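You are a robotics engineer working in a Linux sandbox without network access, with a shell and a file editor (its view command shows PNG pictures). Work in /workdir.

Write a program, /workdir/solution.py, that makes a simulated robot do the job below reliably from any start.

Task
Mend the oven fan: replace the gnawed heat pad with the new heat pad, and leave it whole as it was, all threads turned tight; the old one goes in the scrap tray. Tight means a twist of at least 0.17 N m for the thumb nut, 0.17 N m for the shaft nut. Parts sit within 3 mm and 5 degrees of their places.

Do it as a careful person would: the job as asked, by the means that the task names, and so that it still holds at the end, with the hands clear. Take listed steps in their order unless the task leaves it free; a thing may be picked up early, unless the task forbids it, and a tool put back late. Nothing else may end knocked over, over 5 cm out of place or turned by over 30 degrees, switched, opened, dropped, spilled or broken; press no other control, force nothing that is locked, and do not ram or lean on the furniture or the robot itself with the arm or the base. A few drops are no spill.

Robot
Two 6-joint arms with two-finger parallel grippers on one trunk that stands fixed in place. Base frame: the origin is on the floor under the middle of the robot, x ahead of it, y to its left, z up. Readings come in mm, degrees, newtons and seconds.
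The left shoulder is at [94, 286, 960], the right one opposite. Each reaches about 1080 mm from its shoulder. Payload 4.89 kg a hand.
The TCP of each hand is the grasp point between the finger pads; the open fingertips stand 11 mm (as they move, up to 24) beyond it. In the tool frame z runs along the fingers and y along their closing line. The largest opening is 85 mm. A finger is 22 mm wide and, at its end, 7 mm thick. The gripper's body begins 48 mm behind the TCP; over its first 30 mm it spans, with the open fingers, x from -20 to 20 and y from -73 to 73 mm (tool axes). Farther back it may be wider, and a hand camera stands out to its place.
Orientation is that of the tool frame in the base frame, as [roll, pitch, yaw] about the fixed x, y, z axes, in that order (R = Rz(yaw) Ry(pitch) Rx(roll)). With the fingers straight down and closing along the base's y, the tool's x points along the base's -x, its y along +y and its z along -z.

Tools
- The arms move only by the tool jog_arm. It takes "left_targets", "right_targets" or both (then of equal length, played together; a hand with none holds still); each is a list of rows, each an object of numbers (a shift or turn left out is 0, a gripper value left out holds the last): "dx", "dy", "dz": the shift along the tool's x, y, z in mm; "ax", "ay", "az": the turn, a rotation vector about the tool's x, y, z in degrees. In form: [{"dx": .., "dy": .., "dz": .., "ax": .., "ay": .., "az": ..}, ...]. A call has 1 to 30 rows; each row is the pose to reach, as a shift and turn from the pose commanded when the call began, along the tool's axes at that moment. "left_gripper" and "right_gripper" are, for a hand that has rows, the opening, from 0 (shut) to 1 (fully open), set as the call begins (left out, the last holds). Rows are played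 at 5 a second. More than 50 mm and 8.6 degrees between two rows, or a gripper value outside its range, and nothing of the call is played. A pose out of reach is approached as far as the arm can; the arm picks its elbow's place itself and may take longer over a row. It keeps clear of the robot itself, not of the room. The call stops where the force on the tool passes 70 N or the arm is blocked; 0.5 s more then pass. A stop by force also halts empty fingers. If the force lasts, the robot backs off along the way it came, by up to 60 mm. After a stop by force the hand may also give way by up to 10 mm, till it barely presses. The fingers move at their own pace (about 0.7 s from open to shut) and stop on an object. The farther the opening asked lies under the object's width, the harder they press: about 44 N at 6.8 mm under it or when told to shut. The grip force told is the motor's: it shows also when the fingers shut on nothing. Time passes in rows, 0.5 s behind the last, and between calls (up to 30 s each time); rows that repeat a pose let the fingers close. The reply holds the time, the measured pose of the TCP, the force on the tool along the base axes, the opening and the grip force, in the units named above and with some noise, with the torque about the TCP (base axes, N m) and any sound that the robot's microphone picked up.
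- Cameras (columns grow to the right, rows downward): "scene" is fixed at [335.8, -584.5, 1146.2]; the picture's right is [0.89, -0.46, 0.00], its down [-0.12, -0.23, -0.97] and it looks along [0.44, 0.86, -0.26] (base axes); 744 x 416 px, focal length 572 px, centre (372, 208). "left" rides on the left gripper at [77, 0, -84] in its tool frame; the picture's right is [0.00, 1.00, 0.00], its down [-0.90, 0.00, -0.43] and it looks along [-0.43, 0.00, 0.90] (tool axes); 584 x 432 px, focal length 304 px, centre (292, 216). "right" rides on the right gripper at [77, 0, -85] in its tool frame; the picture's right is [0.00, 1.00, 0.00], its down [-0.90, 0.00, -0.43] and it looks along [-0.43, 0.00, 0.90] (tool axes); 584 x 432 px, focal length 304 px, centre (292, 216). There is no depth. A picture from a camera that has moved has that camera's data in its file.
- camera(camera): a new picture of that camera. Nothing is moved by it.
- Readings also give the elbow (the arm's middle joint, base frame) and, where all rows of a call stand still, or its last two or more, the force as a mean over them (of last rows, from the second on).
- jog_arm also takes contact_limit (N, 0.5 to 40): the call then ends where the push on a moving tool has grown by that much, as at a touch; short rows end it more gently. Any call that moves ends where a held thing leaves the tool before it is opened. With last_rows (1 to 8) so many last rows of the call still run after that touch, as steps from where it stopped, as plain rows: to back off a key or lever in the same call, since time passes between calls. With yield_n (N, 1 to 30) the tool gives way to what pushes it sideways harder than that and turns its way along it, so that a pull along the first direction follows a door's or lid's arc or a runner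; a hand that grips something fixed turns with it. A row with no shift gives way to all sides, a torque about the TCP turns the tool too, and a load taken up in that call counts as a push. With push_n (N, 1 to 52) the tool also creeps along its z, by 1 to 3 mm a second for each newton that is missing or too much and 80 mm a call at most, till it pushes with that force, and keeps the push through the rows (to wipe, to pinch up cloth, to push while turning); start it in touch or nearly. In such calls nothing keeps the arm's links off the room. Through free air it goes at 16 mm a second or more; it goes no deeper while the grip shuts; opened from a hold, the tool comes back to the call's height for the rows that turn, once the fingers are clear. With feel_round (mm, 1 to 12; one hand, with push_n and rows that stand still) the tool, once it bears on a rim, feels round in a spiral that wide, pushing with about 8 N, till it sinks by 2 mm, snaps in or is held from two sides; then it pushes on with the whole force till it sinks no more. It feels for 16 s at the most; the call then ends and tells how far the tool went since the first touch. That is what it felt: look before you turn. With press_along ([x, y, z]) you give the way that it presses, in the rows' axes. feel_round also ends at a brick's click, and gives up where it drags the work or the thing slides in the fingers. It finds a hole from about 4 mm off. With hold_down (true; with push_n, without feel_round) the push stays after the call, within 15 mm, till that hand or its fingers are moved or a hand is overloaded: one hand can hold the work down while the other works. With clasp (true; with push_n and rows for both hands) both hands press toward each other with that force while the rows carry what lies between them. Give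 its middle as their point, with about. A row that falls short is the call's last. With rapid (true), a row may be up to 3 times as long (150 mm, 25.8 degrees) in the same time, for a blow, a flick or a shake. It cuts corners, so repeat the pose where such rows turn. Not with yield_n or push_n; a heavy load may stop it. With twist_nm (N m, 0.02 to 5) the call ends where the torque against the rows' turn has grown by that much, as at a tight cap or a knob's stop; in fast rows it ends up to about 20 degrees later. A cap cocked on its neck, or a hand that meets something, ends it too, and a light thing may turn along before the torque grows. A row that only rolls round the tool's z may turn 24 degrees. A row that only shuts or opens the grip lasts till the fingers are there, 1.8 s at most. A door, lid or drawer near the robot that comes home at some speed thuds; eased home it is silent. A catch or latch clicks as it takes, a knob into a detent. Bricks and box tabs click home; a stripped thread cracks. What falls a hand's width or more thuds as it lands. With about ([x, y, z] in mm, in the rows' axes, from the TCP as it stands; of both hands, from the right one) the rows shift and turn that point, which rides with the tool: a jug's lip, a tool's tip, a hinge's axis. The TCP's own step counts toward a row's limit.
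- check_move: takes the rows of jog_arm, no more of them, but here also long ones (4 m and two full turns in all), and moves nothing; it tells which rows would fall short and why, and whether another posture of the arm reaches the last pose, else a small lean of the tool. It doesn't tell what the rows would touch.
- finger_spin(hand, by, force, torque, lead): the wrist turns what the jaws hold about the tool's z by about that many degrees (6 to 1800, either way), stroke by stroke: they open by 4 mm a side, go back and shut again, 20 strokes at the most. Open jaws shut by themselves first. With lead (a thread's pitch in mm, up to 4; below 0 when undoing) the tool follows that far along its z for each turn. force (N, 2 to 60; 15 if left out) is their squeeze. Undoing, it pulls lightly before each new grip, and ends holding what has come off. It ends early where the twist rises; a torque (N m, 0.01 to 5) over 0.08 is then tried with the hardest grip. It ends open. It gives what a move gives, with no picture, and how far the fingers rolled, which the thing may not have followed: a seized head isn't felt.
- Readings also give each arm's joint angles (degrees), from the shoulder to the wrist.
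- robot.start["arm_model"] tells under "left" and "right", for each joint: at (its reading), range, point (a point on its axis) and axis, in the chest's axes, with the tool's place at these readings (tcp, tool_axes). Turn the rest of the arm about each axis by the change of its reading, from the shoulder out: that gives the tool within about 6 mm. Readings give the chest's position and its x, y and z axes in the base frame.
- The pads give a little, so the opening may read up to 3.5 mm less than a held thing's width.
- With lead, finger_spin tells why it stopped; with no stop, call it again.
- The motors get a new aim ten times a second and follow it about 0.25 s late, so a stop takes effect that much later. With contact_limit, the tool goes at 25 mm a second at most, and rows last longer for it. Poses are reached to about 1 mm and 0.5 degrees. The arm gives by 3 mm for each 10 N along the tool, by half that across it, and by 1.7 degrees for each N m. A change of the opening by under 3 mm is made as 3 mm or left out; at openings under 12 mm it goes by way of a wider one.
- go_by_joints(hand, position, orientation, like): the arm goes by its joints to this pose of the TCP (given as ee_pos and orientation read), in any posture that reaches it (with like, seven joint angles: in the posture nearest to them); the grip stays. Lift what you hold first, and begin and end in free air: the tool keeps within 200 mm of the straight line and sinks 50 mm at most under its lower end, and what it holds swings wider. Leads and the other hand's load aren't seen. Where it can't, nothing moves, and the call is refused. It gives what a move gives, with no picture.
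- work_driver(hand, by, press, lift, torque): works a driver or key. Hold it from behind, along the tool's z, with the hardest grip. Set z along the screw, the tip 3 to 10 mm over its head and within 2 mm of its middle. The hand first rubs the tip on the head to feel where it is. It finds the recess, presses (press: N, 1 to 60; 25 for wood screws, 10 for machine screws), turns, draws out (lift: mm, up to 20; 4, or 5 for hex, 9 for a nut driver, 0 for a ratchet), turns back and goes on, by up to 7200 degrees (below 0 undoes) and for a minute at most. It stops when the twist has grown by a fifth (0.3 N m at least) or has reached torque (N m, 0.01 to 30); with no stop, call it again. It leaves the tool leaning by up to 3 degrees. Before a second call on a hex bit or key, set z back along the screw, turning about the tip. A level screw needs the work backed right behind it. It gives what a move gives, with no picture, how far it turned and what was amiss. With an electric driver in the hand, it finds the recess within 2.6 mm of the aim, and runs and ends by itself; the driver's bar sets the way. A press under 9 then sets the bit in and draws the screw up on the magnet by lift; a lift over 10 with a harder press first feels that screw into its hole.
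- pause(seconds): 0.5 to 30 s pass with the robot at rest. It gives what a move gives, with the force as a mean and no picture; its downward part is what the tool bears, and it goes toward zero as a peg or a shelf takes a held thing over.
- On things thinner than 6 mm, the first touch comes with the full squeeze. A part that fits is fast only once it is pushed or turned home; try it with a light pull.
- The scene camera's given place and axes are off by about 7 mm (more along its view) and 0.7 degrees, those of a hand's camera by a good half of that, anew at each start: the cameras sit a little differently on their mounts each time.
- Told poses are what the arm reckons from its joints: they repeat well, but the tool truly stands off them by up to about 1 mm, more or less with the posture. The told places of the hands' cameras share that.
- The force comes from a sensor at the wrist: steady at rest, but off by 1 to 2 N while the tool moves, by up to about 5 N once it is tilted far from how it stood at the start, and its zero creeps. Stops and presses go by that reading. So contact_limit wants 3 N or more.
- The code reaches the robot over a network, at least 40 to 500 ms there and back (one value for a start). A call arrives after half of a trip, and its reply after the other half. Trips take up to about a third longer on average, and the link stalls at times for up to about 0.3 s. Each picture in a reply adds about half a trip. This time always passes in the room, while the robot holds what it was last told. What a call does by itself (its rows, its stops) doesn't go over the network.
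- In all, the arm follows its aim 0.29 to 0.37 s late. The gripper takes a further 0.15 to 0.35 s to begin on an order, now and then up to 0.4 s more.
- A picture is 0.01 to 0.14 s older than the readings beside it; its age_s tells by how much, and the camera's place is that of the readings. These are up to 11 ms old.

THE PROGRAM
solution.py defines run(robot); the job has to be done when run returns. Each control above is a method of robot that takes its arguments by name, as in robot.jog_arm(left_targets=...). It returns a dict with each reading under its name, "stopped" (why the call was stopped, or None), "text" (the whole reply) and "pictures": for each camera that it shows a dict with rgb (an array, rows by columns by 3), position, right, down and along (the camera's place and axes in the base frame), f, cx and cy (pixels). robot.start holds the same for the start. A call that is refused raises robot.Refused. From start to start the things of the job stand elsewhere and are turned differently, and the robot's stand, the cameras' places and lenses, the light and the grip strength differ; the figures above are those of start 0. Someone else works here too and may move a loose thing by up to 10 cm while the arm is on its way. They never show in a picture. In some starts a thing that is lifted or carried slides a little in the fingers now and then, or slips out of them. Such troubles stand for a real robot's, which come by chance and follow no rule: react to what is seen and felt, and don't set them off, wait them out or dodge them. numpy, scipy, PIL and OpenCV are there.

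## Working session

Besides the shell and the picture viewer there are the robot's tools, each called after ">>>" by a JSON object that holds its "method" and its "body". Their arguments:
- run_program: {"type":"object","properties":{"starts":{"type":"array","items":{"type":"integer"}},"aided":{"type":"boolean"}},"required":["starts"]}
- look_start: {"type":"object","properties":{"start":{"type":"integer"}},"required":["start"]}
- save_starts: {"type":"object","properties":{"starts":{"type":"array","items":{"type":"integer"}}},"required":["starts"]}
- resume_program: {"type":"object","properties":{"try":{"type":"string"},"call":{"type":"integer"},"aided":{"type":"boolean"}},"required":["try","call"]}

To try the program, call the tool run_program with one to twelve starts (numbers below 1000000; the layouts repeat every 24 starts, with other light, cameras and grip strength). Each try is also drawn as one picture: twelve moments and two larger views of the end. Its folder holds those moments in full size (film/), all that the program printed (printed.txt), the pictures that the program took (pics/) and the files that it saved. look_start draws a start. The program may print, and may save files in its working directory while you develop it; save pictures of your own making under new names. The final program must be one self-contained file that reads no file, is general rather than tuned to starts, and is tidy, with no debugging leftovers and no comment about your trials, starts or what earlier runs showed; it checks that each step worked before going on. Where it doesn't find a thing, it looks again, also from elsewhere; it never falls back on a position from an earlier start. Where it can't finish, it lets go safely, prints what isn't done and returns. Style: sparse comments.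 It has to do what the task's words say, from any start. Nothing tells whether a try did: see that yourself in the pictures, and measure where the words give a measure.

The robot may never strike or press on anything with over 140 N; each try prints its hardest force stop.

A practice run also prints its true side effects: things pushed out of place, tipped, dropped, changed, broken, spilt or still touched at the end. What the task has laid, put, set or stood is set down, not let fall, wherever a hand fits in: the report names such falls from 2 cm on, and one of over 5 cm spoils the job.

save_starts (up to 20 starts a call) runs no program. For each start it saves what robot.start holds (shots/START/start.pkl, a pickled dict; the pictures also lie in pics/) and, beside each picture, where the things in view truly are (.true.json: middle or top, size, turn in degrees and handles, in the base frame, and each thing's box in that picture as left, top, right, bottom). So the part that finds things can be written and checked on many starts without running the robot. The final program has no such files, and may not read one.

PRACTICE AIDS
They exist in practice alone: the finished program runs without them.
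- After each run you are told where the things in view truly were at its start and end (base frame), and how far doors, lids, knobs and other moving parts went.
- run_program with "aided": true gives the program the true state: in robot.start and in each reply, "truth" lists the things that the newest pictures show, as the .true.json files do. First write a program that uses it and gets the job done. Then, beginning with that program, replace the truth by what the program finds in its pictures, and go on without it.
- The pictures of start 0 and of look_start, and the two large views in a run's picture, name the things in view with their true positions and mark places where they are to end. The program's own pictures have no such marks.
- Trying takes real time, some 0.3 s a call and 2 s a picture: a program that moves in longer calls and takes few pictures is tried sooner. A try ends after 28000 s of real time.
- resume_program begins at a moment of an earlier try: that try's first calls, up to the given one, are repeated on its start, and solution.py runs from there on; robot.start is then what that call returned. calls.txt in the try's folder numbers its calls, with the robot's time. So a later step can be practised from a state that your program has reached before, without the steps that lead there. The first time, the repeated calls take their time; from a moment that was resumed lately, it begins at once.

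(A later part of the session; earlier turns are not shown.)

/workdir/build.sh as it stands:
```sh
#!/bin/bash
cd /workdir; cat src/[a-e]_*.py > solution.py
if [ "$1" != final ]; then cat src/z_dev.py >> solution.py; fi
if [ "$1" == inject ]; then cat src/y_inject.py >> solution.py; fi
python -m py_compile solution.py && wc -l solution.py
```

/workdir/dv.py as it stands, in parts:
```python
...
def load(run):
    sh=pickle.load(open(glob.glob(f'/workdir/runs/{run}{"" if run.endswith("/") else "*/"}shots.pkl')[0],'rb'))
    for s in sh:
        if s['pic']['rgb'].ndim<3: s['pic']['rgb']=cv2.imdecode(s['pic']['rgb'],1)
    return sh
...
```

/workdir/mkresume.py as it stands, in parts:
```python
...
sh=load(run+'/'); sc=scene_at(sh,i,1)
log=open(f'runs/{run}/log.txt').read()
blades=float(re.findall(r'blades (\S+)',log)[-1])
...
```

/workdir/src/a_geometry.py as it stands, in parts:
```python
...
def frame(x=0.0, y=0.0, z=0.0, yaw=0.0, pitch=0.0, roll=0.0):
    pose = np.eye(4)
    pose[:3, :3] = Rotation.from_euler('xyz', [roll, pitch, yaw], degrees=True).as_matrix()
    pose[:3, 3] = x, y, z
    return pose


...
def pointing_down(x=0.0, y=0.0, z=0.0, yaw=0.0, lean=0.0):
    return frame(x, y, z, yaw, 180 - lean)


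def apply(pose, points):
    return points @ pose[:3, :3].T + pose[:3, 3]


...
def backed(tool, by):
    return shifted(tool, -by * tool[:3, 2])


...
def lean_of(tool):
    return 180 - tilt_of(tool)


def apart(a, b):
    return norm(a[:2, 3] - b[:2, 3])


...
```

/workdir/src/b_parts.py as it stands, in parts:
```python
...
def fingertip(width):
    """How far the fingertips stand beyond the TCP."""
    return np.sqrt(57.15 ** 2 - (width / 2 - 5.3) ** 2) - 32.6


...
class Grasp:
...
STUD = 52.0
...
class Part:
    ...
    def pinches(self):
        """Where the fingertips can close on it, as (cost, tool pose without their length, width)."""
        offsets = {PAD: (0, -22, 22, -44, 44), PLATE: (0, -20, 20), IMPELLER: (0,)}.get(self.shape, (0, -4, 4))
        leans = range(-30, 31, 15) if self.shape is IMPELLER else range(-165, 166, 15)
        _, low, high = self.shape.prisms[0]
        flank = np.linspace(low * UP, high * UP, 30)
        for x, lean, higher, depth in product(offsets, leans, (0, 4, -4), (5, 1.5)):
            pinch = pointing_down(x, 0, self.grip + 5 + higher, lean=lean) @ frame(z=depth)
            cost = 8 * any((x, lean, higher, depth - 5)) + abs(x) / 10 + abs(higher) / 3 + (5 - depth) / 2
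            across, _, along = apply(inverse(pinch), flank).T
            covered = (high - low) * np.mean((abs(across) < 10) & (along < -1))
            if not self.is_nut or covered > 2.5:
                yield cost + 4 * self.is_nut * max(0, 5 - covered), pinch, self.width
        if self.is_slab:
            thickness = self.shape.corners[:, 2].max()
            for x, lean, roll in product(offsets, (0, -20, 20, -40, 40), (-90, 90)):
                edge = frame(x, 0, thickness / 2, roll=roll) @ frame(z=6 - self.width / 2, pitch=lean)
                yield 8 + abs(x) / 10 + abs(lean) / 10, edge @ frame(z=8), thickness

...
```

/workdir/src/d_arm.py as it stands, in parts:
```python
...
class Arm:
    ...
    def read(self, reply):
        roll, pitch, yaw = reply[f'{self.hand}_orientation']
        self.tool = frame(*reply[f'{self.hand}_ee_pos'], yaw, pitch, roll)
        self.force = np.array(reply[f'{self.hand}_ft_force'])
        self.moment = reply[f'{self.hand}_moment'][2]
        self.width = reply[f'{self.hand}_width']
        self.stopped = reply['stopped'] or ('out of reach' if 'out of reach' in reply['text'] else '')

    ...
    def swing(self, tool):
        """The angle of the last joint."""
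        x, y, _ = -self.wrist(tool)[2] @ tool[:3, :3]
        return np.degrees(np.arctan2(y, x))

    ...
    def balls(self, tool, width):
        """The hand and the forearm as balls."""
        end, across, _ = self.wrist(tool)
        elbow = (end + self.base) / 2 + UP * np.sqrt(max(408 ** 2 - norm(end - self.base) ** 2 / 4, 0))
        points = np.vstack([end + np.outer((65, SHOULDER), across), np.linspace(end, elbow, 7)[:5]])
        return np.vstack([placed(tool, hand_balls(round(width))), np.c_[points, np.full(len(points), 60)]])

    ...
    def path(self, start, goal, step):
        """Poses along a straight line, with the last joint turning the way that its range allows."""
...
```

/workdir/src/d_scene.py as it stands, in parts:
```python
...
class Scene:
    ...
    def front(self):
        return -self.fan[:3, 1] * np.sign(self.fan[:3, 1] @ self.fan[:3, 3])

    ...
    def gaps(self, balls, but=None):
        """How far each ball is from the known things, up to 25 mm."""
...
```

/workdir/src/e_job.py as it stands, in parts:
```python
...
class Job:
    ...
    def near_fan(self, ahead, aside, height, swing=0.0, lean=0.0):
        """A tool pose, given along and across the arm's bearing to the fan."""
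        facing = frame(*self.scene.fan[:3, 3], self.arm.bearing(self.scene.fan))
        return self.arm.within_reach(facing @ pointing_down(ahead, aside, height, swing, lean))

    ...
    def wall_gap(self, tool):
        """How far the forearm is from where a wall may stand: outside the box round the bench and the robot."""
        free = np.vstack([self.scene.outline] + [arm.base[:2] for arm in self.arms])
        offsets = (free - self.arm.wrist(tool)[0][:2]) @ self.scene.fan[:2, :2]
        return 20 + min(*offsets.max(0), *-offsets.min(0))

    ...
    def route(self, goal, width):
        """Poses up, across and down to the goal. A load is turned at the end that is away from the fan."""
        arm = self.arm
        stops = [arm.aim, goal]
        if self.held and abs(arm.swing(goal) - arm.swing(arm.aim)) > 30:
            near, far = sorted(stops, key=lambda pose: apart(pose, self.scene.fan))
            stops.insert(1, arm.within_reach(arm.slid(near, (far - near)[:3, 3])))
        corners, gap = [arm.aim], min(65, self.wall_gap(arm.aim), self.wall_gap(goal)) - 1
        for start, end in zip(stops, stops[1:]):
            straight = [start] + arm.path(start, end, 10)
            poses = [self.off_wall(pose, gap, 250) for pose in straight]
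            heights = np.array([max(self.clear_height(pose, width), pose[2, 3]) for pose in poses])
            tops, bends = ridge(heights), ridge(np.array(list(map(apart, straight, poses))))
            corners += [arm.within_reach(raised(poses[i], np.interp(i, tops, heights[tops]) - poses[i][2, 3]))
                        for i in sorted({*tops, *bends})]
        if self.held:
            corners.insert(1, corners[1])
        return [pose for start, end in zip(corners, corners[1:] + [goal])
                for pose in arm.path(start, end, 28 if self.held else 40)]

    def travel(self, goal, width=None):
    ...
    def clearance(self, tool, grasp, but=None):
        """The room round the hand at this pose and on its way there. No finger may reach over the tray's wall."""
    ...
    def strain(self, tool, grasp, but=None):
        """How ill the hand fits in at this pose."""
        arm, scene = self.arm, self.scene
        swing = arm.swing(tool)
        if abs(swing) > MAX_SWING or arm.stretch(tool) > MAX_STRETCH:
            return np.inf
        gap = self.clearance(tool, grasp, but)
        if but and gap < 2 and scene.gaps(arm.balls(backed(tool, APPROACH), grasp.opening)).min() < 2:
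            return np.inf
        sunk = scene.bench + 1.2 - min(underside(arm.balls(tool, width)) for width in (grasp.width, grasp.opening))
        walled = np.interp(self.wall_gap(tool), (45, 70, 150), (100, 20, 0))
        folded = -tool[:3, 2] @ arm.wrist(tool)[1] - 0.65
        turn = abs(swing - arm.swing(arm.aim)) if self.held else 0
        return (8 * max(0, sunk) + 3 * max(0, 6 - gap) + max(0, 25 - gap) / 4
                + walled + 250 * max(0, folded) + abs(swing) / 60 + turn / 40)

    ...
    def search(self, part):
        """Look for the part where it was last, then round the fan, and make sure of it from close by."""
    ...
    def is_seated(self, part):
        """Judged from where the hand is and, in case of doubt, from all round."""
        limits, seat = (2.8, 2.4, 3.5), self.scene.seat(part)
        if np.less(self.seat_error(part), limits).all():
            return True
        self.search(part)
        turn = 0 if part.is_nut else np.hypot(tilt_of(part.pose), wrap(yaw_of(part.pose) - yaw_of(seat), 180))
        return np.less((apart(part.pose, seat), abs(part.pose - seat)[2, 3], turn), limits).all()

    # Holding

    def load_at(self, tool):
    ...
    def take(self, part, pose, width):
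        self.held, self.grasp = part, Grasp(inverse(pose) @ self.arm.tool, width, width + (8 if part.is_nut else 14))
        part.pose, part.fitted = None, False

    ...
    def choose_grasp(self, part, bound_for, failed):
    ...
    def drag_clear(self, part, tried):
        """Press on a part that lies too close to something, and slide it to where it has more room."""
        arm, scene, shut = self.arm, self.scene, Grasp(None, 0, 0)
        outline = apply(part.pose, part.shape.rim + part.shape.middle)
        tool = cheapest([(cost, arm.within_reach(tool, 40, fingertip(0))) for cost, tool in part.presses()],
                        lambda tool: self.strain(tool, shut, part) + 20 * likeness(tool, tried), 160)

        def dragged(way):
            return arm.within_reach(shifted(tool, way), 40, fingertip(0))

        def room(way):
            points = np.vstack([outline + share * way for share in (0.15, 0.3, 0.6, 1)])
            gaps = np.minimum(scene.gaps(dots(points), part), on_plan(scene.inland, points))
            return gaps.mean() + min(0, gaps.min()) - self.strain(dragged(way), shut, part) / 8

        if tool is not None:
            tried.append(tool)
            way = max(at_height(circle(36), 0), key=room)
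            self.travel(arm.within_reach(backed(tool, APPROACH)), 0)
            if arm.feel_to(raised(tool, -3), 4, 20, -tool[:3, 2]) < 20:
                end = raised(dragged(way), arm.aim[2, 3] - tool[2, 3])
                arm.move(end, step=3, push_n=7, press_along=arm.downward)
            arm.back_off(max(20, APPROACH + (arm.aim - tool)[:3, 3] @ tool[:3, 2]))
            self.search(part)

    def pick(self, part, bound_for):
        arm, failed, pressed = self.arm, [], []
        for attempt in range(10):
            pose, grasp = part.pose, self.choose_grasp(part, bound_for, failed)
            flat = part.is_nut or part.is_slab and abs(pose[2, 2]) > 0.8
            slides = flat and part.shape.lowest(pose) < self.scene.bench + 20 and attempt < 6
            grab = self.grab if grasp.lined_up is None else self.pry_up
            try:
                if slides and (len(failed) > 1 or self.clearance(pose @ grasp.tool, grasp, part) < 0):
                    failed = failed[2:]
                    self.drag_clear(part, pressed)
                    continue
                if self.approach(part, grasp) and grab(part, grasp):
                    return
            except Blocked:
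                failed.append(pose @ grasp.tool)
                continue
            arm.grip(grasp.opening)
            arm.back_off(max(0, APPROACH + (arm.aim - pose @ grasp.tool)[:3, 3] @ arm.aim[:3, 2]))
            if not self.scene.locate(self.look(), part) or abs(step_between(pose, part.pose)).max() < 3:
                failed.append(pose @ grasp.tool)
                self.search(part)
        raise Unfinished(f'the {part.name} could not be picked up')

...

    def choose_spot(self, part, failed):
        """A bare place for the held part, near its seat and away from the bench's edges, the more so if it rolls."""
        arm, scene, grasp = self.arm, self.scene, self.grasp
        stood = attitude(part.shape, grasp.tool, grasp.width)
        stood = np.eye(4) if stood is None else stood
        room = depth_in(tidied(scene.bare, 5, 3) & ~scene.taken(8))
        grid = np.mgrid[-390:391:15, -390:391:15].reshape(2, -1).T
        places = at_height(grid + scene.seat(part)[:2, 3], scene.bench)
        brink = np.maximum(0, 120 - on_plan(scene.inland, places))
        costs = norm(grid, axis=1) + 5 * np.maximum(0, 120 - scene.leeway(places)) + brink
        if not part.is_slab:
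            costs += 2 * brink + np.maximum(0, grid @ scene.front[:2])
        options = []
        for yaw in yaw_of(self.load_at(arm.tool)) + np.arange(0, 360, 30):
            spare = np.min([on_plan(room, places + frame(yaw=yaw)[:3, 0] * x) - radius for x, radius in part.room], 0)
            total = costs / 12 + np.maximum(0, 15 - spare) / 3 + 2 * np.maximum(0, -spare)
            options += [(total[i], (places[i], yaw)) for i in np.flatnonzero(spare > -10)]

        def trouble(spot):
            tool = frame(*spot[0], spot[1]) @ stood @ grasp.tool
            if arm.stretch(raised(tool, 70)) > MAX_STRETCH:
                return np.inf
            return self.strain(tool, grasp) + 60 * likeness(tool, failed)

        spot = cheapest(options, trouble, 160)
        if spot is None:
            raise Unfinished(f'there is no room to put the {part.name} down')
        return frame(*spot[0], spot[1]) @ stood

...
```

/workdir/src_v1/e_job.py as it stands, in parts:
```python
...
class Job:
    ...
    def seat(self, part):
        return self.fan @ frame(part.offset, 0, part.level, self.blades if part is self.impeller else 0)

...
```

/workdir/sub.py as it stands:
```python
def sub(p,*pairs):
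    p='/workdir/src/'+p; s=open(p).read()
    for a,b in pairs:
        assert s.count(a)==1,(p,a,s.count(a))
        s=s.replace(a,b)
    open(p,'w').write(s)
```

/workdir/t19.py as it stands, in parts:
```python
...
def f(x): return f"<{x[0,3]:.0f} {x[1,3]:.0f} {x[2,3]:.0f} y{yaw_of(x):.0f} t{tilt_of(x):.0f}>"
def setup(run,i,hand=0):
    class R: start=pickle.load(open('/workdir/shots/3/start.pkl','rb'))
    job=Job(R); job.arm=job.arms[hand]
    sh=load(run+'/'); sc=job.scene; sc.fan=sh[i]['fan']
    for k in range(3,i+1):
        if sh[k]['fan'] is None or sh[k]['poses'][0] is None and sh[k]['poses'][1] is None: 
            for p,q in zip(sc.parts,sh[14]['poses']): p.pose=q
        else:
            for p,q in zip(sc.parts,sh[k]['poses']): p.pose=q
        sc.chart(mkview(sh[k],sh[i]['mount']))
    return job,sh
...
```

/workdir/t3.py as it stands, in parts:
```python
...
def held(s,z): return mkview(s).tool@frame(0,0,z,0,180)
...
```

```bash
cd /workdir && cat > t31.py <<'EOF'
from t19 import *
job,sh=setup('023_start58',66); sc=job.scene; arm=job.arm; part=sc.thumb_nuts[1]
for p in sc.parts: p.fitted=p.pose is not None and p.pose[2,3]>sc.bench+50
for p in (sc.impeller,sc.shaft_nut): p.pose=None
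arm.aim=arm.tool=job.near_fan(0,0,200); print(len(part.grasps))
for xy in sys.argv[1:]:
    x,y=map(float,xy.split(',')); part.pose=frame(*(sc.fan@frame(x,y,0))[:3,3]); t0=time.time()
    g=job.choose_grasp(part,sc.seat(part),[]); tool=part.pose@g.tool
    tip=apply(inverse(sc.fan),backed(tool,-fingertip(24))[:3,3])
    print(xy,'tip',tip.round(),'lean',round(lean_of(tool)),'open',g.opening,'clear',round(job.clearance(tool,g,part),1),'strain',round(job.strain(tool,g,part)),'swing',round(arm.swing(tool)),round(time.time()-t0,1),flush=True)
EOF
A="54,-42 54,-37 54,-33 40,-44 0,-45 70,-36 95,-25"; B="54,40 54,34 54,29 32,44 111,0 -67,-42 10,75"
(python t31.py $A > a.txt & python t31.py $B > b.txt; wait); cat a.txt b.txt
sed -i 's/.get(self.shape, (0, -4, 4))/.get(self.shape, (0, -4, 4, -8, 8))/' src/b_parts.py
sed -i 's/3 \* max(0, 6 - gap) + max(0, 25 - gap) \/ 4/np.interp(gap, (-20, 1, 6, 25), (200, 21, 4.75, 0))/' src/e_job.py; grep -n "np.interp(gap" src/e_job.py
(python t31.py $A > a.txt & python t31.py $B > b.txt; wait); cat a.txt b.txt
```

```text
15168
54,-42 tip [ 55. -45.   7.] lean 13 open 39 clear 4.8 strain 9 swing 9 11.0
54,-37 tip [ 55. -41.   7.] lean 14 open 39 clear 1.5 strain 20 swing 9 17.3
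54,-33 tip [ 54. -37.   7.] lean 14 open 33 clear -0.4 strain 26 swing -4 22.6
40,-44 tip [ 40. -47.   7.] lean 12 open 39 clear 4.2 strain 11 swing -3 13.2
0,-45 tip [ -1. -49.   6.] lean 10 open 39 clear -2.6 strain 36 swing 166 31.1
70,-36 tip [ 71. -39.   7.] lean 15 open 39 clear 5.6 strain 6 swing 8 8.2
95,-25 tip [ 97. -28.   7.] lean 15 open 39 clear 5.9 strain 5 swing 20 5.6
15168
54,40 tip [54. 39.  7.] lean 30 open 39 clear 0.6 strain 23 swing -21 19.5
54,34 tip [55. 36.  7.] lean 15 open 39 clear -1.6 strain 30 swing -37 21.3
54,29 tip [56. 32.  7.] lean 15 open 39 clear -2.9 strain 34 swing -37 24.2
32,44 tip [33. 45.  8.] lean 30 open 39 clear -3.1 strain 35 swing -71 29.4
111,0 tip [111.   0.   3.] lean 0 open 39 clear 5.0 strain 10 swing -99 0.5
-67,-42 tip [-67. -41.   7.] lean 10 open 39 clear 2.5 strain 16 swing 3 18.3
10,75 tip [10. 75.  3.] lean 0 open 39 clear -7.8 strain 50 swing -2 21.9
108:        return (8 * max(0, sunk) + np.interp(gap, (-20, 1, 6, 25), (200, 21, 4.75, 0))
21408
54,-42 tip [ 55. -45.   7.] lean 13 open 39 clear 4.8 strain 9 swing 9 18.7
54,-37 tip [ 56. -44.   7.] lean 13 open 39 clear 4.5 strain 10 swing 9 23.4
54,-33 tip [ 56. -40.   7.] lean 14 open 39 clear 1.4 strain 20 swing 9 32.4
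40,-44 tip [ 40. -47.   7.] lean 12 open 39 clear 4.2 strain 11 swing -3 21.9
0,-45 tip [ -1. -49.   6.] lean 10 open 39 clear -2.6 strain 55 swing 166 46.2
70,-36 tip [ 71. -39.   7.] lean 15 open 39 clear 5.6 strain 6 swing 8 11.8
95,-25 tip [ 97. -28.   7.] lean 15 open 39 clear 5.9 strain 5 swing 20 9.3
21408
54,40 tip [58. 47.  7.] lean 15 open 33 clear 3.3 strain 14 swing -38 27.3
54,34 tip [55. 35.  8.] lean 30 open 39 clear -0.2 strain 31 swing -38 38.8
54,29 tip [56. 35.  7.] lean 15 open 39 clear -1.4 strain 44 swing 159 43.0
32,44 tip [35. 46.  7.] lean 30 open 39 clear -2.6 strain 53 swing -71 39.8
111,0 tip [111.   0.   3.] lean 0 open 39 clear 5.0 strain 10 swing -99 0.6
-67,-42 tip [-67. -41.   7.] lean 10 open 39 clear 2.5 strain 16 swing 3 26.8
10,75 tip [10. 75.  7.] lean 0 open 39 clear -6.0 strain 81 swing -2 38.6
```

```bash
cd /workdir && cat > t32.py <<'EOF'
from t19 import *
job,sh=setup('023_start58',66); sc=job.scene; arm=job.arm; part=sc.thumb_nuts[1]
for p in sc.parts: p.fitted=p.pose is not None and p.pose[2,3]>sc.bench+50
for p in (sc.impeller,sc.shaft_nut): p.pose=None
arm.aim=arm.tool=job.near_fan(0,0,200)
x,y=map(float,sys.argv[1].split(',')); part.pose=frame(*(sc.fan@frame(x,y,0))[:3,3]); g=Grasp(None,24,39)
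for yaw in (0,20,-20,160,180,200):
  for lean in (0,15,30,45):
    l=lean if abs(yaw)<90 else -lean
    tool=backed(part.pose@frame(yaw=yaw)@pointing_down(0,0,8,lean=l),fingertip(24))
    b=arm.balls(tool,39); gs=sc.gaps(b,part); k=gs.argmin()
    print(yaw,l,'clear',round(job.clearance(tool,g,part),1),'strain',job.strain(tool,g,part).__format__('.0f'),'swing',round(arm.swing(tool)),'wall',round(job.wall_gap(tool)),'worst',gs[k].round(1),apply(inverse(tool),b[k,:3]).round(),apply(inverse(sc.fan),b[k,:3]).round())
EOF
python t32.py 10,75
```

```text
0 0 clear -5.5 strain 77 swing -2 wall 309 worst -5.0 [-19. -20. -19.] [-11.  56.  51.]
0 15 clear -6.8 strain 88 swing -2 wall 309 worst 3.7 [-11. -20.  23.] [-10.  65.  12.]
0 30 clear -8.1 strain 99 swing -2 wall 309 worst 5.2 [-11. -20.  23.] [-10.  66.  15.]
0 45 clear -11.6 strain 136 swing -2 wall 309 worst 7.2 [-11. -20.  23.] [-10.  68.  17.]
20 0 clear -8.1 strain 99 swing 18 wall 309 worst -7.6 [-18. -25. -18.] [-8. 50. 50.]
20 15 clear -6.9 strain 89 swing 20 wall 329 worst -4.7 [-11. -27.  23.] [-12.  56.  12.]
20 30 clear -6.5 strain 85 swing 19 wall 348 worst -3.7 [-11. -28.  23.] [-13.  57.  15.]
20 45 clear -7.5 strain 102 swing 18 wall 365 worst -1.8 [-11. -27.  23.] [-14.  59.  17.]
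-20 0 clear -8.1 strain 99 swing -22 wall 309 worst 3.2 [-19. -20. -19.] [-16.  64.  51.]
-20 15 clear -9.4 strain 110 swing -23 wall 289 worst 7.8 [-11.  20.  23.] [25. 59. 12.]
-20 30 clear -10.6 strain 121 swing -23 wall 271 worst 8.3 [-11.  20.  23.] [25. 60. 15.]
-20 45 clear -11.8 strain 138 swing -21 wall 255 worst 9.0 [-11.  19.  23.] [26. 62. 17.]
160 0 clear -13.5 strain 148 swing 158 wall 309 worst -13.5 [ 70. -16. -78.] [  1.   4. 110.]
160 -15 clear -9.4 strain 112 swing 157 wall 289 worst -4.1 [ 90. -16. -78.] [  4.  13. 130.]
160 -30 clear -10.6 strain 123 swing 157 wall 271 worst 8.3 [ 11. -20.  23.] [25. 60. 15.]
160 -45 clear -11.8 strain 140 swing 159 wall 255 worst 9.0 [ 11. -19.  23.] [26. 62. 17.]
180 0 clear -9.7 strain inf swing 178 wall 309 worst -9.7 [ 70.  16. -78.] [ -6.   5. 110.]
180 -15 clear -6.8 strain inf swing 178 wall 309 worst -2.0 [ 90.  16. -78.] [ -6.  15. 130.]
180 -30 clear -8.1 strain inf swing 178 wall 309 worst 5.2 [11. 20. 23.] [-10.  66.  15.]
180 -45 clear -9.2 strain inf swing 178 wall 309 worst 7.2 [11. 20. 23.] [-10.  68.  17.]
200 0 clear -8.1 strain 101 swing -162 wall 309 worst -7.6 [ 18.  25. -18.] [-8. 50. 50.]
200 -15 clear -6.9 strain 91 swing -160 wall 329 worst -4.7 [11. 27. 23.] [-12.  56.  12.]
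200 -30 clear -6.5 strain 87 swing -161 wall 348 worst -3.7 [11. 28. 23.] [-13.  57.  15.]
200 -45 clear -7.5 strain 104 swing -162 wall 365 worst -1.8 [11. 27. 23.] [-14.  59.  17.]
```

```bash
cd /workdir && sed -i "s/sc.chart(mkview(sh\[k\],sh\[i\]\['mount'\]))/sc.chart(mkview(sh[k],sh[i]['mount']),k<16)/" t19.py && grep -n "sc.chart" t19.py
A="54,-37 54,-33 54,-27 40,-44 0,-45 62,-25"; B="54,40 54,34 54,29 54,22 32,44 10,75"
(python t31.py $A > a.txt & python t31.py $B > b.txt; wait); cat a.txt b.txt
cp -r src /tmp/src_new; cp src_bak_ctx7/b_parts.py src_bak_ctx7/e_job.py src/
(python t31.py $A > a.txt & python t31.py $B > b.txt; wait); echo OLD; cat a.txt b.txt; cp /tmp/src_new/*.py src/
```

```text
14:        sc.chart(mkview(sh[k],sh[i]['mount']),k<16)
21408
54,-37 tip [ 56. -44.   7.] lean 13 open 39 clear 4.5 strain 10 swing 9 22.4
54,-33 tip [ 56. -40.   7.] lean 14 open 39 clear 1.4 strain 20 swing 9 29.6
54,-27 tip [ 56. -34.   7.] lean 15 open 39 clear -1.8 strain 45 swing 9 46.6
40,-44 tip [ 40. -47.   7.] lean 12 open 39 clear 4.2 strain 11 swing -3 21.4
0,-45 tip [ -1. -49.   6.] lean 10 open 39 clear -2.6 strain 55 swing 166 49.0
62,-25 tip [ 62. -33.   7.] lean 15 open 33 clear -0.3 strain 32 swing -4 41.0
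21408
54,40 tip [58. 47.  7.] lean 15 open 33 clear 3.3 strain 14 swing -38 26.2
54,34 tip [55. 35.  8.] lean 30 open 39 clear -0.2 strain 31 swing -38 37.0
54,29 tip [56. 35.  7.] lean 15 open 39 clear -1.4 strain 44 swing 159 43.3
54,22 tip [53. 22.  7.] lean 30 open 39 clear -2.4 strain 52 swing 108 45.2
32,44 tip [35. 46.  7.] lean 30 open 39 clear -2.6 strain 53 swing -71 43.1
10,75 tip [12. 83.  7.] lean 0 open 39 clear 5.6 strain 6 swing -17 5.0
OLD
15168
54,-37 tip [ 55. -41.   7.] lean 14 open 39 clear 1.5 strain 20 swing 9 14.8
54,-33 tip [ 54. -37.   7.] lean 14 open 33 clear -0.4 strain 26 swing -4 19.2
54,-27 tip [ 55. -30.   7.] lean 15 open 39 clear -2.7 strain 33 swing 9 22.8
40,-44 tip [ 40. -47.   7.] lean 12 open 39 clear 4.2 strain 11 swing -3 11.9
0,-45 tip [ -1. -49.   6.] lean 10 open 39 clear -2.6 strain 36 swing 166 27.5
62,-25 tip [ 63. -28.   7.] lean 15 open 39 clear -2.2 strain 32 swing 9 21.9
15168
54,40 tip [54. 39.  7.] lean 30 open 39 clear 0.6 strain 23 swing -21 16.2
54,34 tip [55. 36.  7.] lean 15 open 39 clear -1.6 strain 30 swing -37 18.0
54,29 tip [56. 32.  7.] lean 15 open 39 clear -2.9 strain 34 swing -37 21.3
54,22 tip [54. 22.  3.] lean 0 open 39 clear -7.6 strain 50 swing -35 22.4
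32,44 tip [32. 44.  3.] lean 0 open 39 clear -7.6 strain 50 swing -78 21.4
10,75 tip [10. 79.  7.] lean 15 open 39 clear 7.4 strain 4 swing -2 4.2
```

```bash
cd /workdir && cat > /tmp/e.py <<'EOF'
import sys; sys.path.insert(0,'/workdir')
from sub import sub
sub('e_job.py',
('np.interp(gap, (-20, 1, 6, 25), (200, 21, 4.75, 0))','np.interp(gap, (-40, -4, 1, 6, 25), (154, 60, 21, 5, 0))'),
('''slide it to where it has more room."""''','''slide it to more room. Returns whether it tried."""'''),
('''        """Press on a part that lies too close to something, and slide''','''        """Press on a part that lies too close to something and slide'''),
('''            self.search(part)

    def pick(self, part, bound_for):
        arm, failed, pressed = self.arm, [], []
        for attempt in range(10):''','''            self.search(part)
        return tool is not None

    def pick(self, part, bound_for):
        arm, failed, pressed = self.arm, [], []
        for _ in range(16):'''),
(''' < self.scene.bench + 20 and attempt < 6
''',''' < self.scene.bench + 20
            cramped = part.is_slab and self.clearance(pose @ grasp.tool, grasp, part) < 0
'''),
('''                if slides and (len(failed) > 1 or self.clearance(pose @ grasp.tool, grasp, part) < 0):
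                    failed = failed[2:]
                    self.drag_clear(part, pressed)
                    continue
''','''                if slides and len(failed) + 4 * cramped > len(pressed) + 1 and self.drag_clear(part, pressed):
                    continue
'''),
('''        if not part.is_slab:
            costs += 2 * brink + np.maximum(0, grid @ scene.front[:2])
''','''        if not part.is_slab:
            costs += 2 * brink + np.maximum(0, grid @ scene.front[:2])
        if part.is_nut:
            # Beyond an end of the bracket: dropped on the way from there, it can't roll in under it.
            along, across = ((places - scene.fan[:3, 3]) @ scene.fan[:3, :2]).T
            along = along * np.sign(part.offset) if part.offset else abs(along)
            costs += 1.5 * np.clip(abs(across) - (along - STUD), 0, 100)
'''))
EOF
python /tmp/e.py && ./build.sh && cat > t33.py <<'EOF'
from t19 import *
# ordinary grasps and parking spots along recorded runs
ims=[]
for run in sys.argv[2:]:
    log=open(f'runs/{run}/log.txt').read(); sh=load(run+'/'); tags=[int(s['tag'][1:]) for s in sh]
    hand=int(float(re.search(r'fan <\S+ (\S+)',log)[1])<0); out=[]; seen=set(); moved={}
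    for m in re.finditer(r'#(\d+) +(choose_grasp|choose_spot) (.+?)([+-]52)? [N<(]',log):
        key=m[2],m[3],m[4]
        if key in seen or (m[2]=='choose_spot')!=(sys.argv[1]=='spot'): continue
        seen.add(key); i=max(k for k,t in enumerate(tags) if t<=int(m[1]))
        job,_=setup(run,i,hand); sc=job.scene; arm=job.arm
        part=[p for p in sc.parts if p.name==m[3] and p.offset==float(m[4] or 0)][0]
        arm.aim=arm.tool=np.vstack([np.c_[sh[i]['R'],sh[i]['p']],[0,0,0,1]])
        if m[2]=='choose_grasp':
            if part.pose is None: continue
            g=job.choose_grasp(part,None,[]); out.append(f'{part.name[:7]} {f(g.tool)} o{g.opening} c{job.clearance(part.pose@g.tool,g,part):.1f}')
        else:
            for j,q in moved.items(): sc.parts[j].pose=q
            job.take(part,sc.seat(part),part.width)
            spot=job.choose_spot(part,[]); moved[sc.parts.index(part)]=spot
            out.append(f'{part.name[:5]}{m[4] or ""} {(spot-sc.fan)[:2,3].round()}')
    print(run,*out,sep=' | ',flush=True)
EOF
ls -d runs/027* runs/023* | tr '\n' ' '; R1="023_start58 023_start55"; R2="027_start64 036_start42"
(python t33.py grasp $R1 > a.txt & python t33.py grasp $R2 > b.txt; wait); cat a.txt b.txt; grep -h "choose_grasp" runs/023_start58/log.txt | cut -c1-150
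```

```text
1893 solution.py
runs/023_start51 runs/023_start55 runs/023_start57 runs/023_start58 runs/027_start51 runs/027_start62 runs/027_start64 runs/027_start65 runs/027_start66 runs/027_start67 023_start58 | impelle <0 0 30 y22 t180> o41 c12.3 | clamp p <0 0 24 y0 t180> o76 c7.7 | gnawed  <0 0 23 y0 t180> o74 c4.3 | new pad <0 0 23 y180 t180> o74 c6.3 | thumb n <0 0 27 y-15 t180> o39 c18.5 | thumb n <-0 0 27 y-0 t180> o39 c11.4 | shaft n <0 0 29 y-0 t180> o39 c25.0
023_start55 | impelle <-0 0 30 y22 t180> o41 c12.3 | thumb n <0 0 27 y-60 t180> o39 c17.2 | clamp p <0 0 24 y-0 t180> o76 c7.7 | gnawed  <0 0 23 y-0 t180> o74 c4.3 | new pad <0 0 23 y180 t180> o74 c4.0 | thumb n <-0 -0 27 y-0 t180> o39 c11.5 | shaft n <0 0 29 y180 t180> o39 c25.0
027_start64 | impelle <0 0 30 y22 t180> o41 c12.3 | clamp p <0 0 24 y-0 t180> o76 c7.7 | gnawed  <0 0 23 y-0 t180> o74 c4.3 | new pad <-22 -0 23 y-0 t180> o74 c16.1 | thumb n <-0 0 27 y-75 t180> o39 c19.3 | thumb n <0 0 27 y-105 t180> o39 c25.0 | shaft n <0 -0 29 y-75 t180> o39 c25.0
036_start42 | impelle <0 0 30 y-22 t180> o41 c12.3 | clamp p <0 0 24 y180 t180> o76 c7.7 | gnawed  <0 0 23 y180 t180> o74 c4.3 | new pad <0 0 23 y180 t180> o74 c25.0 | thumb n <0 0 27 y-90 t180> o39 c24.4 | thumb n <0 0 27 y180 t180> o39 c25.0 | shaft n <-0 -0 29 y120 t180> o39 c5.4
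  189.1 #74       choose_grasp impeller None () -> <0.0 0.0 30.0 y22.5 t180.0> w26/41 
  488.3 #190      choose_grasp clamp plate None () -> <0.0 0.0 24.3 y0.0 t180.0> w56/76 
  522.1 #206      choose_grasp gnawed pad None () -> <0.0 0.0 23.3 y0.0 t180.0> w54/74 
  562.5 #225      choose_grasp new pad None () -> <0.0 0.0 23.3 y180.0 t180.0> w54/74 
  580.2 #232      choose_grasp new pad None () -> <0.0 0.0 23.3 y-0.0 t180.0> w54/74 
  617.6 #248      choose_grasp clamp plate <868.7 297.8 823.8 y90.0 t0.0> () -> <-0.0 0.0 24.3 y180.0 t180.0> w56/76 
  653.7 #264      choose_grasp thumb nut-52 None () -> <0.0 0.0 27.2 y-15.0 t180.0> w24/39 
  808.2 #326      choose_grasp thumb nut+52 None () -> <-0.0 0.0 27.2 y-0.0 t180.0> w24/39 
  951.3 #386      choose_grasp impeller <868.7 297.8 850.8 y-0.0 t0.0> () -> <0.0 0.0 30.0 y22.5 t180.0> w26/41 
  982.3 #401      choose_grasp shaft nut None () -> <0.0 0.0 29.2 y-0.0 t180.0> w24/39 
```

```bash
cd /workdir && R1="023_start58 023_start55 023_start51 023_start57 027_start62"; R2="027_start64 036_start42 027_start65 027_start66 027_start67"
(python t33.py spot $R1 > a.txt 2>&1 & python t33.py spot $R2 > b.txt 2>&1; wait); cat a.txt b.txt
```

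```text
Traceback (most recent call last):
  File "/workdir/t33.py", line 12, in <module>
    part=[p for p in sc.parts if p.name==m[3] and p.offset==float(m[4] or 0)][0]
         ~~~~~~~~~~~~~~~~~~~~~~~~~~~~~~~~~~~~~~~~~~~~~~~~~~~~~~~~~~~~~~~~~~~~^^^
IndexError: list index out of range
027_start64 | shaft [   0. -165.] | impel [ 45. 195.] | thumb+52 [-45. 262.] | thumb-52 [ -60. -142.] | clamp [-135.  300.]
036_start42 | shaft [ 60. 150.] | impel [-60. 180.] | thumb+52 [ 90. 217.] | thumb-52 [ -15. -142.] | clamp [-105. -315.]
027_start65 | shaft [  45. -150.] | impel [ 15. 195.] | thumb+52 [135. 247.] | thumb-52 [  60. -232.] | clamp [-105.  270.]
027_start66 | shaft [ 60. 150.] | impel [-60. 180.] | thumb+52 [75. 82.] | thumb-52 [ -15. -142.] | clamp [ 90. 270.]
027_start67 | shaft [ 15. 180.] | impel [ -75. -285.] | thumb+52 [-30. 232.] | thumb-52 [-90. 218.] | clamp [-90. 300.]
```

```bash
cd /workdir && cat > /tmp/e.py <<'EOF'
import sys; sys.path.insert(0,'/workdir')
from sub import sub
s=open('/workdir/src/e_job.py').read()
old=s[s.index('        if part.is_nut:\n            # Beyond an end'):s.index('        options = []\n        for yaw in yaw_of')]
sub('e_job.py',(old,''),
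('''                for pose in arm.path(start, end, 28 if self.held else 40)]
''','''                for pose in arm.path(start, end, self.pace(start, end))]

    def pace(self, start, end):
        """The length of a row. A nut nears the fan slowly: dropped at speed, it would fly in under the bracket."""
        if not self.held:
            return 40
        nearing = apart(end, self.scene.fan) < min(100, apart(start, self.scene.fan) - 5)
        return 13 if nearing and self.held.is_nut else 28
'''))
EOF
python /tmp/e.py && ./build.sh && diff <(cat src_bak_ctx7/[a-e]_*.py) <(cat src/[a-e]_*.py); awk 'length>120{print FILENAME": "FNR}' src/[a-e]_*.py
```

```text
1895 solution.py
378c378
<         offsets = {PAD: (0, -22, 22, -44, 44), PLATE: (0, -20, 20), IMPELLER: (0,)}.get(self.shape, (0, -4, 4))
---
>         offsets = {PAD: (0, -22, 22, -44, 44), PLATE: (0, -20, 20), IMPELLER: (0,)}.get(self.shape, (0, -4, 4, -8, 8))
394a395,403
>     def presses(self):
>         """Where the shut fingertips can bear on it as it lies, as (cost, tool pose)."""
>         alongs, asides, leans = ((0,), (0, 6, 12), range(0, 41, 10)) if self.is_nut else ((0, -30, 30), (0,), (0,))
>         for along, aside, lean, side, yaw in product(alongs, asides, leans, (-1, 1), range(0, 360, 15)):
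>             x, y, z = apply(self.pose, self.shape.middle + (along, 0, 0))
>             top = apply(self.pose, self.shape.corners)[:, 2].max() if self.is_nut else z
>             tip = frame(x, y, top, yaw) @ pointing_down(-side * aside, lean=side * lean)
>             yield abs(along) / 8 + aside / 3 + lean / 4, backed(tip, fingertip(0))
> 
762a772,775
>     @property
>     def downward(self):
>         return (-UP @ self.aim[:3, :3]).tolist()
> 
935a949,952
>     def is_overhung(self, part):
>         column = np.vstack([apply(raised(part.pose, by), part.shape.corners) for by in range(30, 131, 10)])
>         return self.gaps(dots(column), part).min() < 6
> 
1086a1104
> APPROACH = 75       # the last stretch toward a part, which is gone by feel
1153c1171,1178
<                 for pose in arm.path(start, end, 28 if self.held else 40)]
---
>                 for pose in arm.path(start, end, self.pace(start, end))]
> 
>     def pace(self, start, end):
>         """The length of a row. A nut nears the fan slowly: dropped at speed, it would fly in under the bracket."""
>         if not self.held:
>             return 40
>         nearing = apart(end, self.scene.fan) < min(100, apart(start, self.scene.fan) - 5)
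>         return 13 if nearing and self.held.is_nut else 28
1169c1194
<         swept = np.vstack([wide - np.r_[by * tool[:3, 2], 0] for by in (0, 20, 45, 75)])
---
>         swept = np.vstack([wide - np.r_[by * tool[:3, 2], 0] for by in (0, 20, 45, APPROACH)])
1181a1207,1208
>         if but and gap < 2 and scene.gaps(arm.balls(backed(tool, APPROACH), grasp.opening)).min() < 2:
>             return np.inf
1186c1213
<         return (8 * max(0, sunk) + 3 * max(0, 6 - gap) + max(0, 25 - gap) / 4
---
>         return (8 * max(0, sunk) + np.interp(gap, (-40, -4, 1, 6, 25), (154, 60, 21, 5, 0))
1388c1415
<         for distance, tolerance in ((75, 25), (24, 5), (0, 5)):
---
>         for distance, tolerance in ((APPROACH, 25), (24, 5), (0, 5)):
1391c1418
<             if distance == 75:
---
>             if distance == APPROACH:
1407c1434
<         on_pin = self.scene.is_on_pin(part)
---
>         on_pin, tucked_in = self.scene.is_on_pin(part), part.is_nut and self.scene.is_overhung(part)
1413c1440
<             free = arm.back_off(20, 5, contact_limit=15)
---
>             free = arm.back_off(APPROACH if tucked_in else 20, 5, contact_limit=15)
1428,1430c1455,1457
<     def drag_clear(self, part):
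<         """Press on a slab that lies too close to something, and slide it to where it has more room."""
<         arm, scene = self.arm, self.scene
---
>     def drag_clear(self, part, tried):
>         """Press on a part that lies too close to something and slide it to more room. Returns whether it tried."""
>         arm, scene, shut = self.arm, self.scene, Grasp(None, 0, 0)
1431a1459,1463
>         tool = cheapest([(cost, arm.within_reach(tool, 40, fingertip(0))) for cost, tool in part.presses()],
>                         lambda tool: self.strain(tool, shut, part) + 20 * likeness(tool, tried), 160)
> 
>         def dragged(way):
>             return arm.within_reach(shifted(tool, way), 40, fingertip(0))
1434,1435c1466,1468
<             points = np.vstack([outline + share * way for share in (0.3, 0.6, 1)])
<             return np.minimum(scene.gaps(dots(points), part), on_plan(scene.inland, points)).sum()
---
>             points = np.vstack([outline + share * way for share in (0.15, 0.3, 0.6, 1)])
>             gaps = np.minimum(scene.gaps(dots(points), part), on_plan(scene.inland, points))
>             return gaps.mean() + min(0, gaps.min()) - self.strain(dragged(way), shut, part) / 8
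1437,1441d1469
<         way, shut = max(at_height(circle(36), 0), key=room), Grasp(None, 0, 0)
<         tips = [(abs(x) / 8, pointing_down(*apply(part.pose, part.shape.middle + (x, 0, 0)), yaw))
<                 for x, yaw in product((0, -30, 30), range(0, 360, 30))]
<         tool = cheapest([(cost, arm.within_reach(backed(tip, fingertip(0)), 40, fingertip(0))) for cost, tip in tips],
<                         lambda tool: self.strain(tool, shut, part) + self.strain(shifted(tool, way), shut, part), 200)
1443,1446c1471,1477
<             self.travel(raised(tool, 40), 0)
<             if arm.feel_to(raised(tool, -3), 4, 20) < 20:
<                 arm.move(shifted(arm.aim, way), step=3, push_n=7)
<             arm.rise(40)
---
>             tried.append(tool)
>             way = max(at_height(circle(36), 0), key=room)
>             self.travel(arm.within_reach(backed(tool, APPROACH)), 0)
>             if arm.feel_to(raised(tool, -3), 4, 20, -tool[:3, 2]) < 20:
>                 end = raised(dragged(way), arm.aim[2, 3] - tool[2, 3])
>                 arm.move(end, step=3, push_n=7, press_along=arm.downward)
>             arm.back_off(max(20, APPROACH + (arm.aim - tool)[:3, 3] @ tool[:3, 2]))
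1447a1479
>         return tool is not None
1450,1451c1482,1483
<         arm, failed = self.arm, []
<         for attempt in range(10):
---
>         arm, failed, pressed = self.arm, [], []
>         for _ in range(16):
1453c1485,1487
<             low = part.is_slab and abs(pose[2, 2]) > 0.8 and part.shape.lowest(pose) < self.scene.bench + 20
---
>             flat = part.is_nut or part.is_slab and abs(pose[2, 2]) > 0.8
>             slides = flat and part.shape.lowest(pose) < self.scene.bench + 20
>             cramped = part.is_slab and self.clearance(pose @ grasp.tool, grasp, part) < 0
1456,1458c1490
<                 if low and attempt < 6 and (len(failed) > 1 or self.clearance(pose @ grasp.tool, grasp, part) < 0):
<                     failed = failed[2:]
<                     self.drag_clear(part)
---
>                 if slides and len(failed) + 4 * cramped > len(pressed) + 1 and self.drag_clear(part, pressed):
1466c1498
<             arm.back_off(max(0, 75 + (arm.aim - pose @ grasp.tool)[:3, 3] @ arm.aim[:3, 2]))
---
>             arm.back_off(max(0, APPROACH + (arm.aim - pose @ grasp.tool)[:3, 3] @ arm.aim[:3, 2]))
1577c1609
<                 arm.jog([np.zeros(6)] * 2, push_n=8, feel_round=4 + attempt, press_along=list(-UP @ arm.aim[:3, :3]))
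---
>                 arm.jog([np.zeros(6)] * 2, push_n=8, feel_round=4 + attempt, press_along=arm.downward)
```

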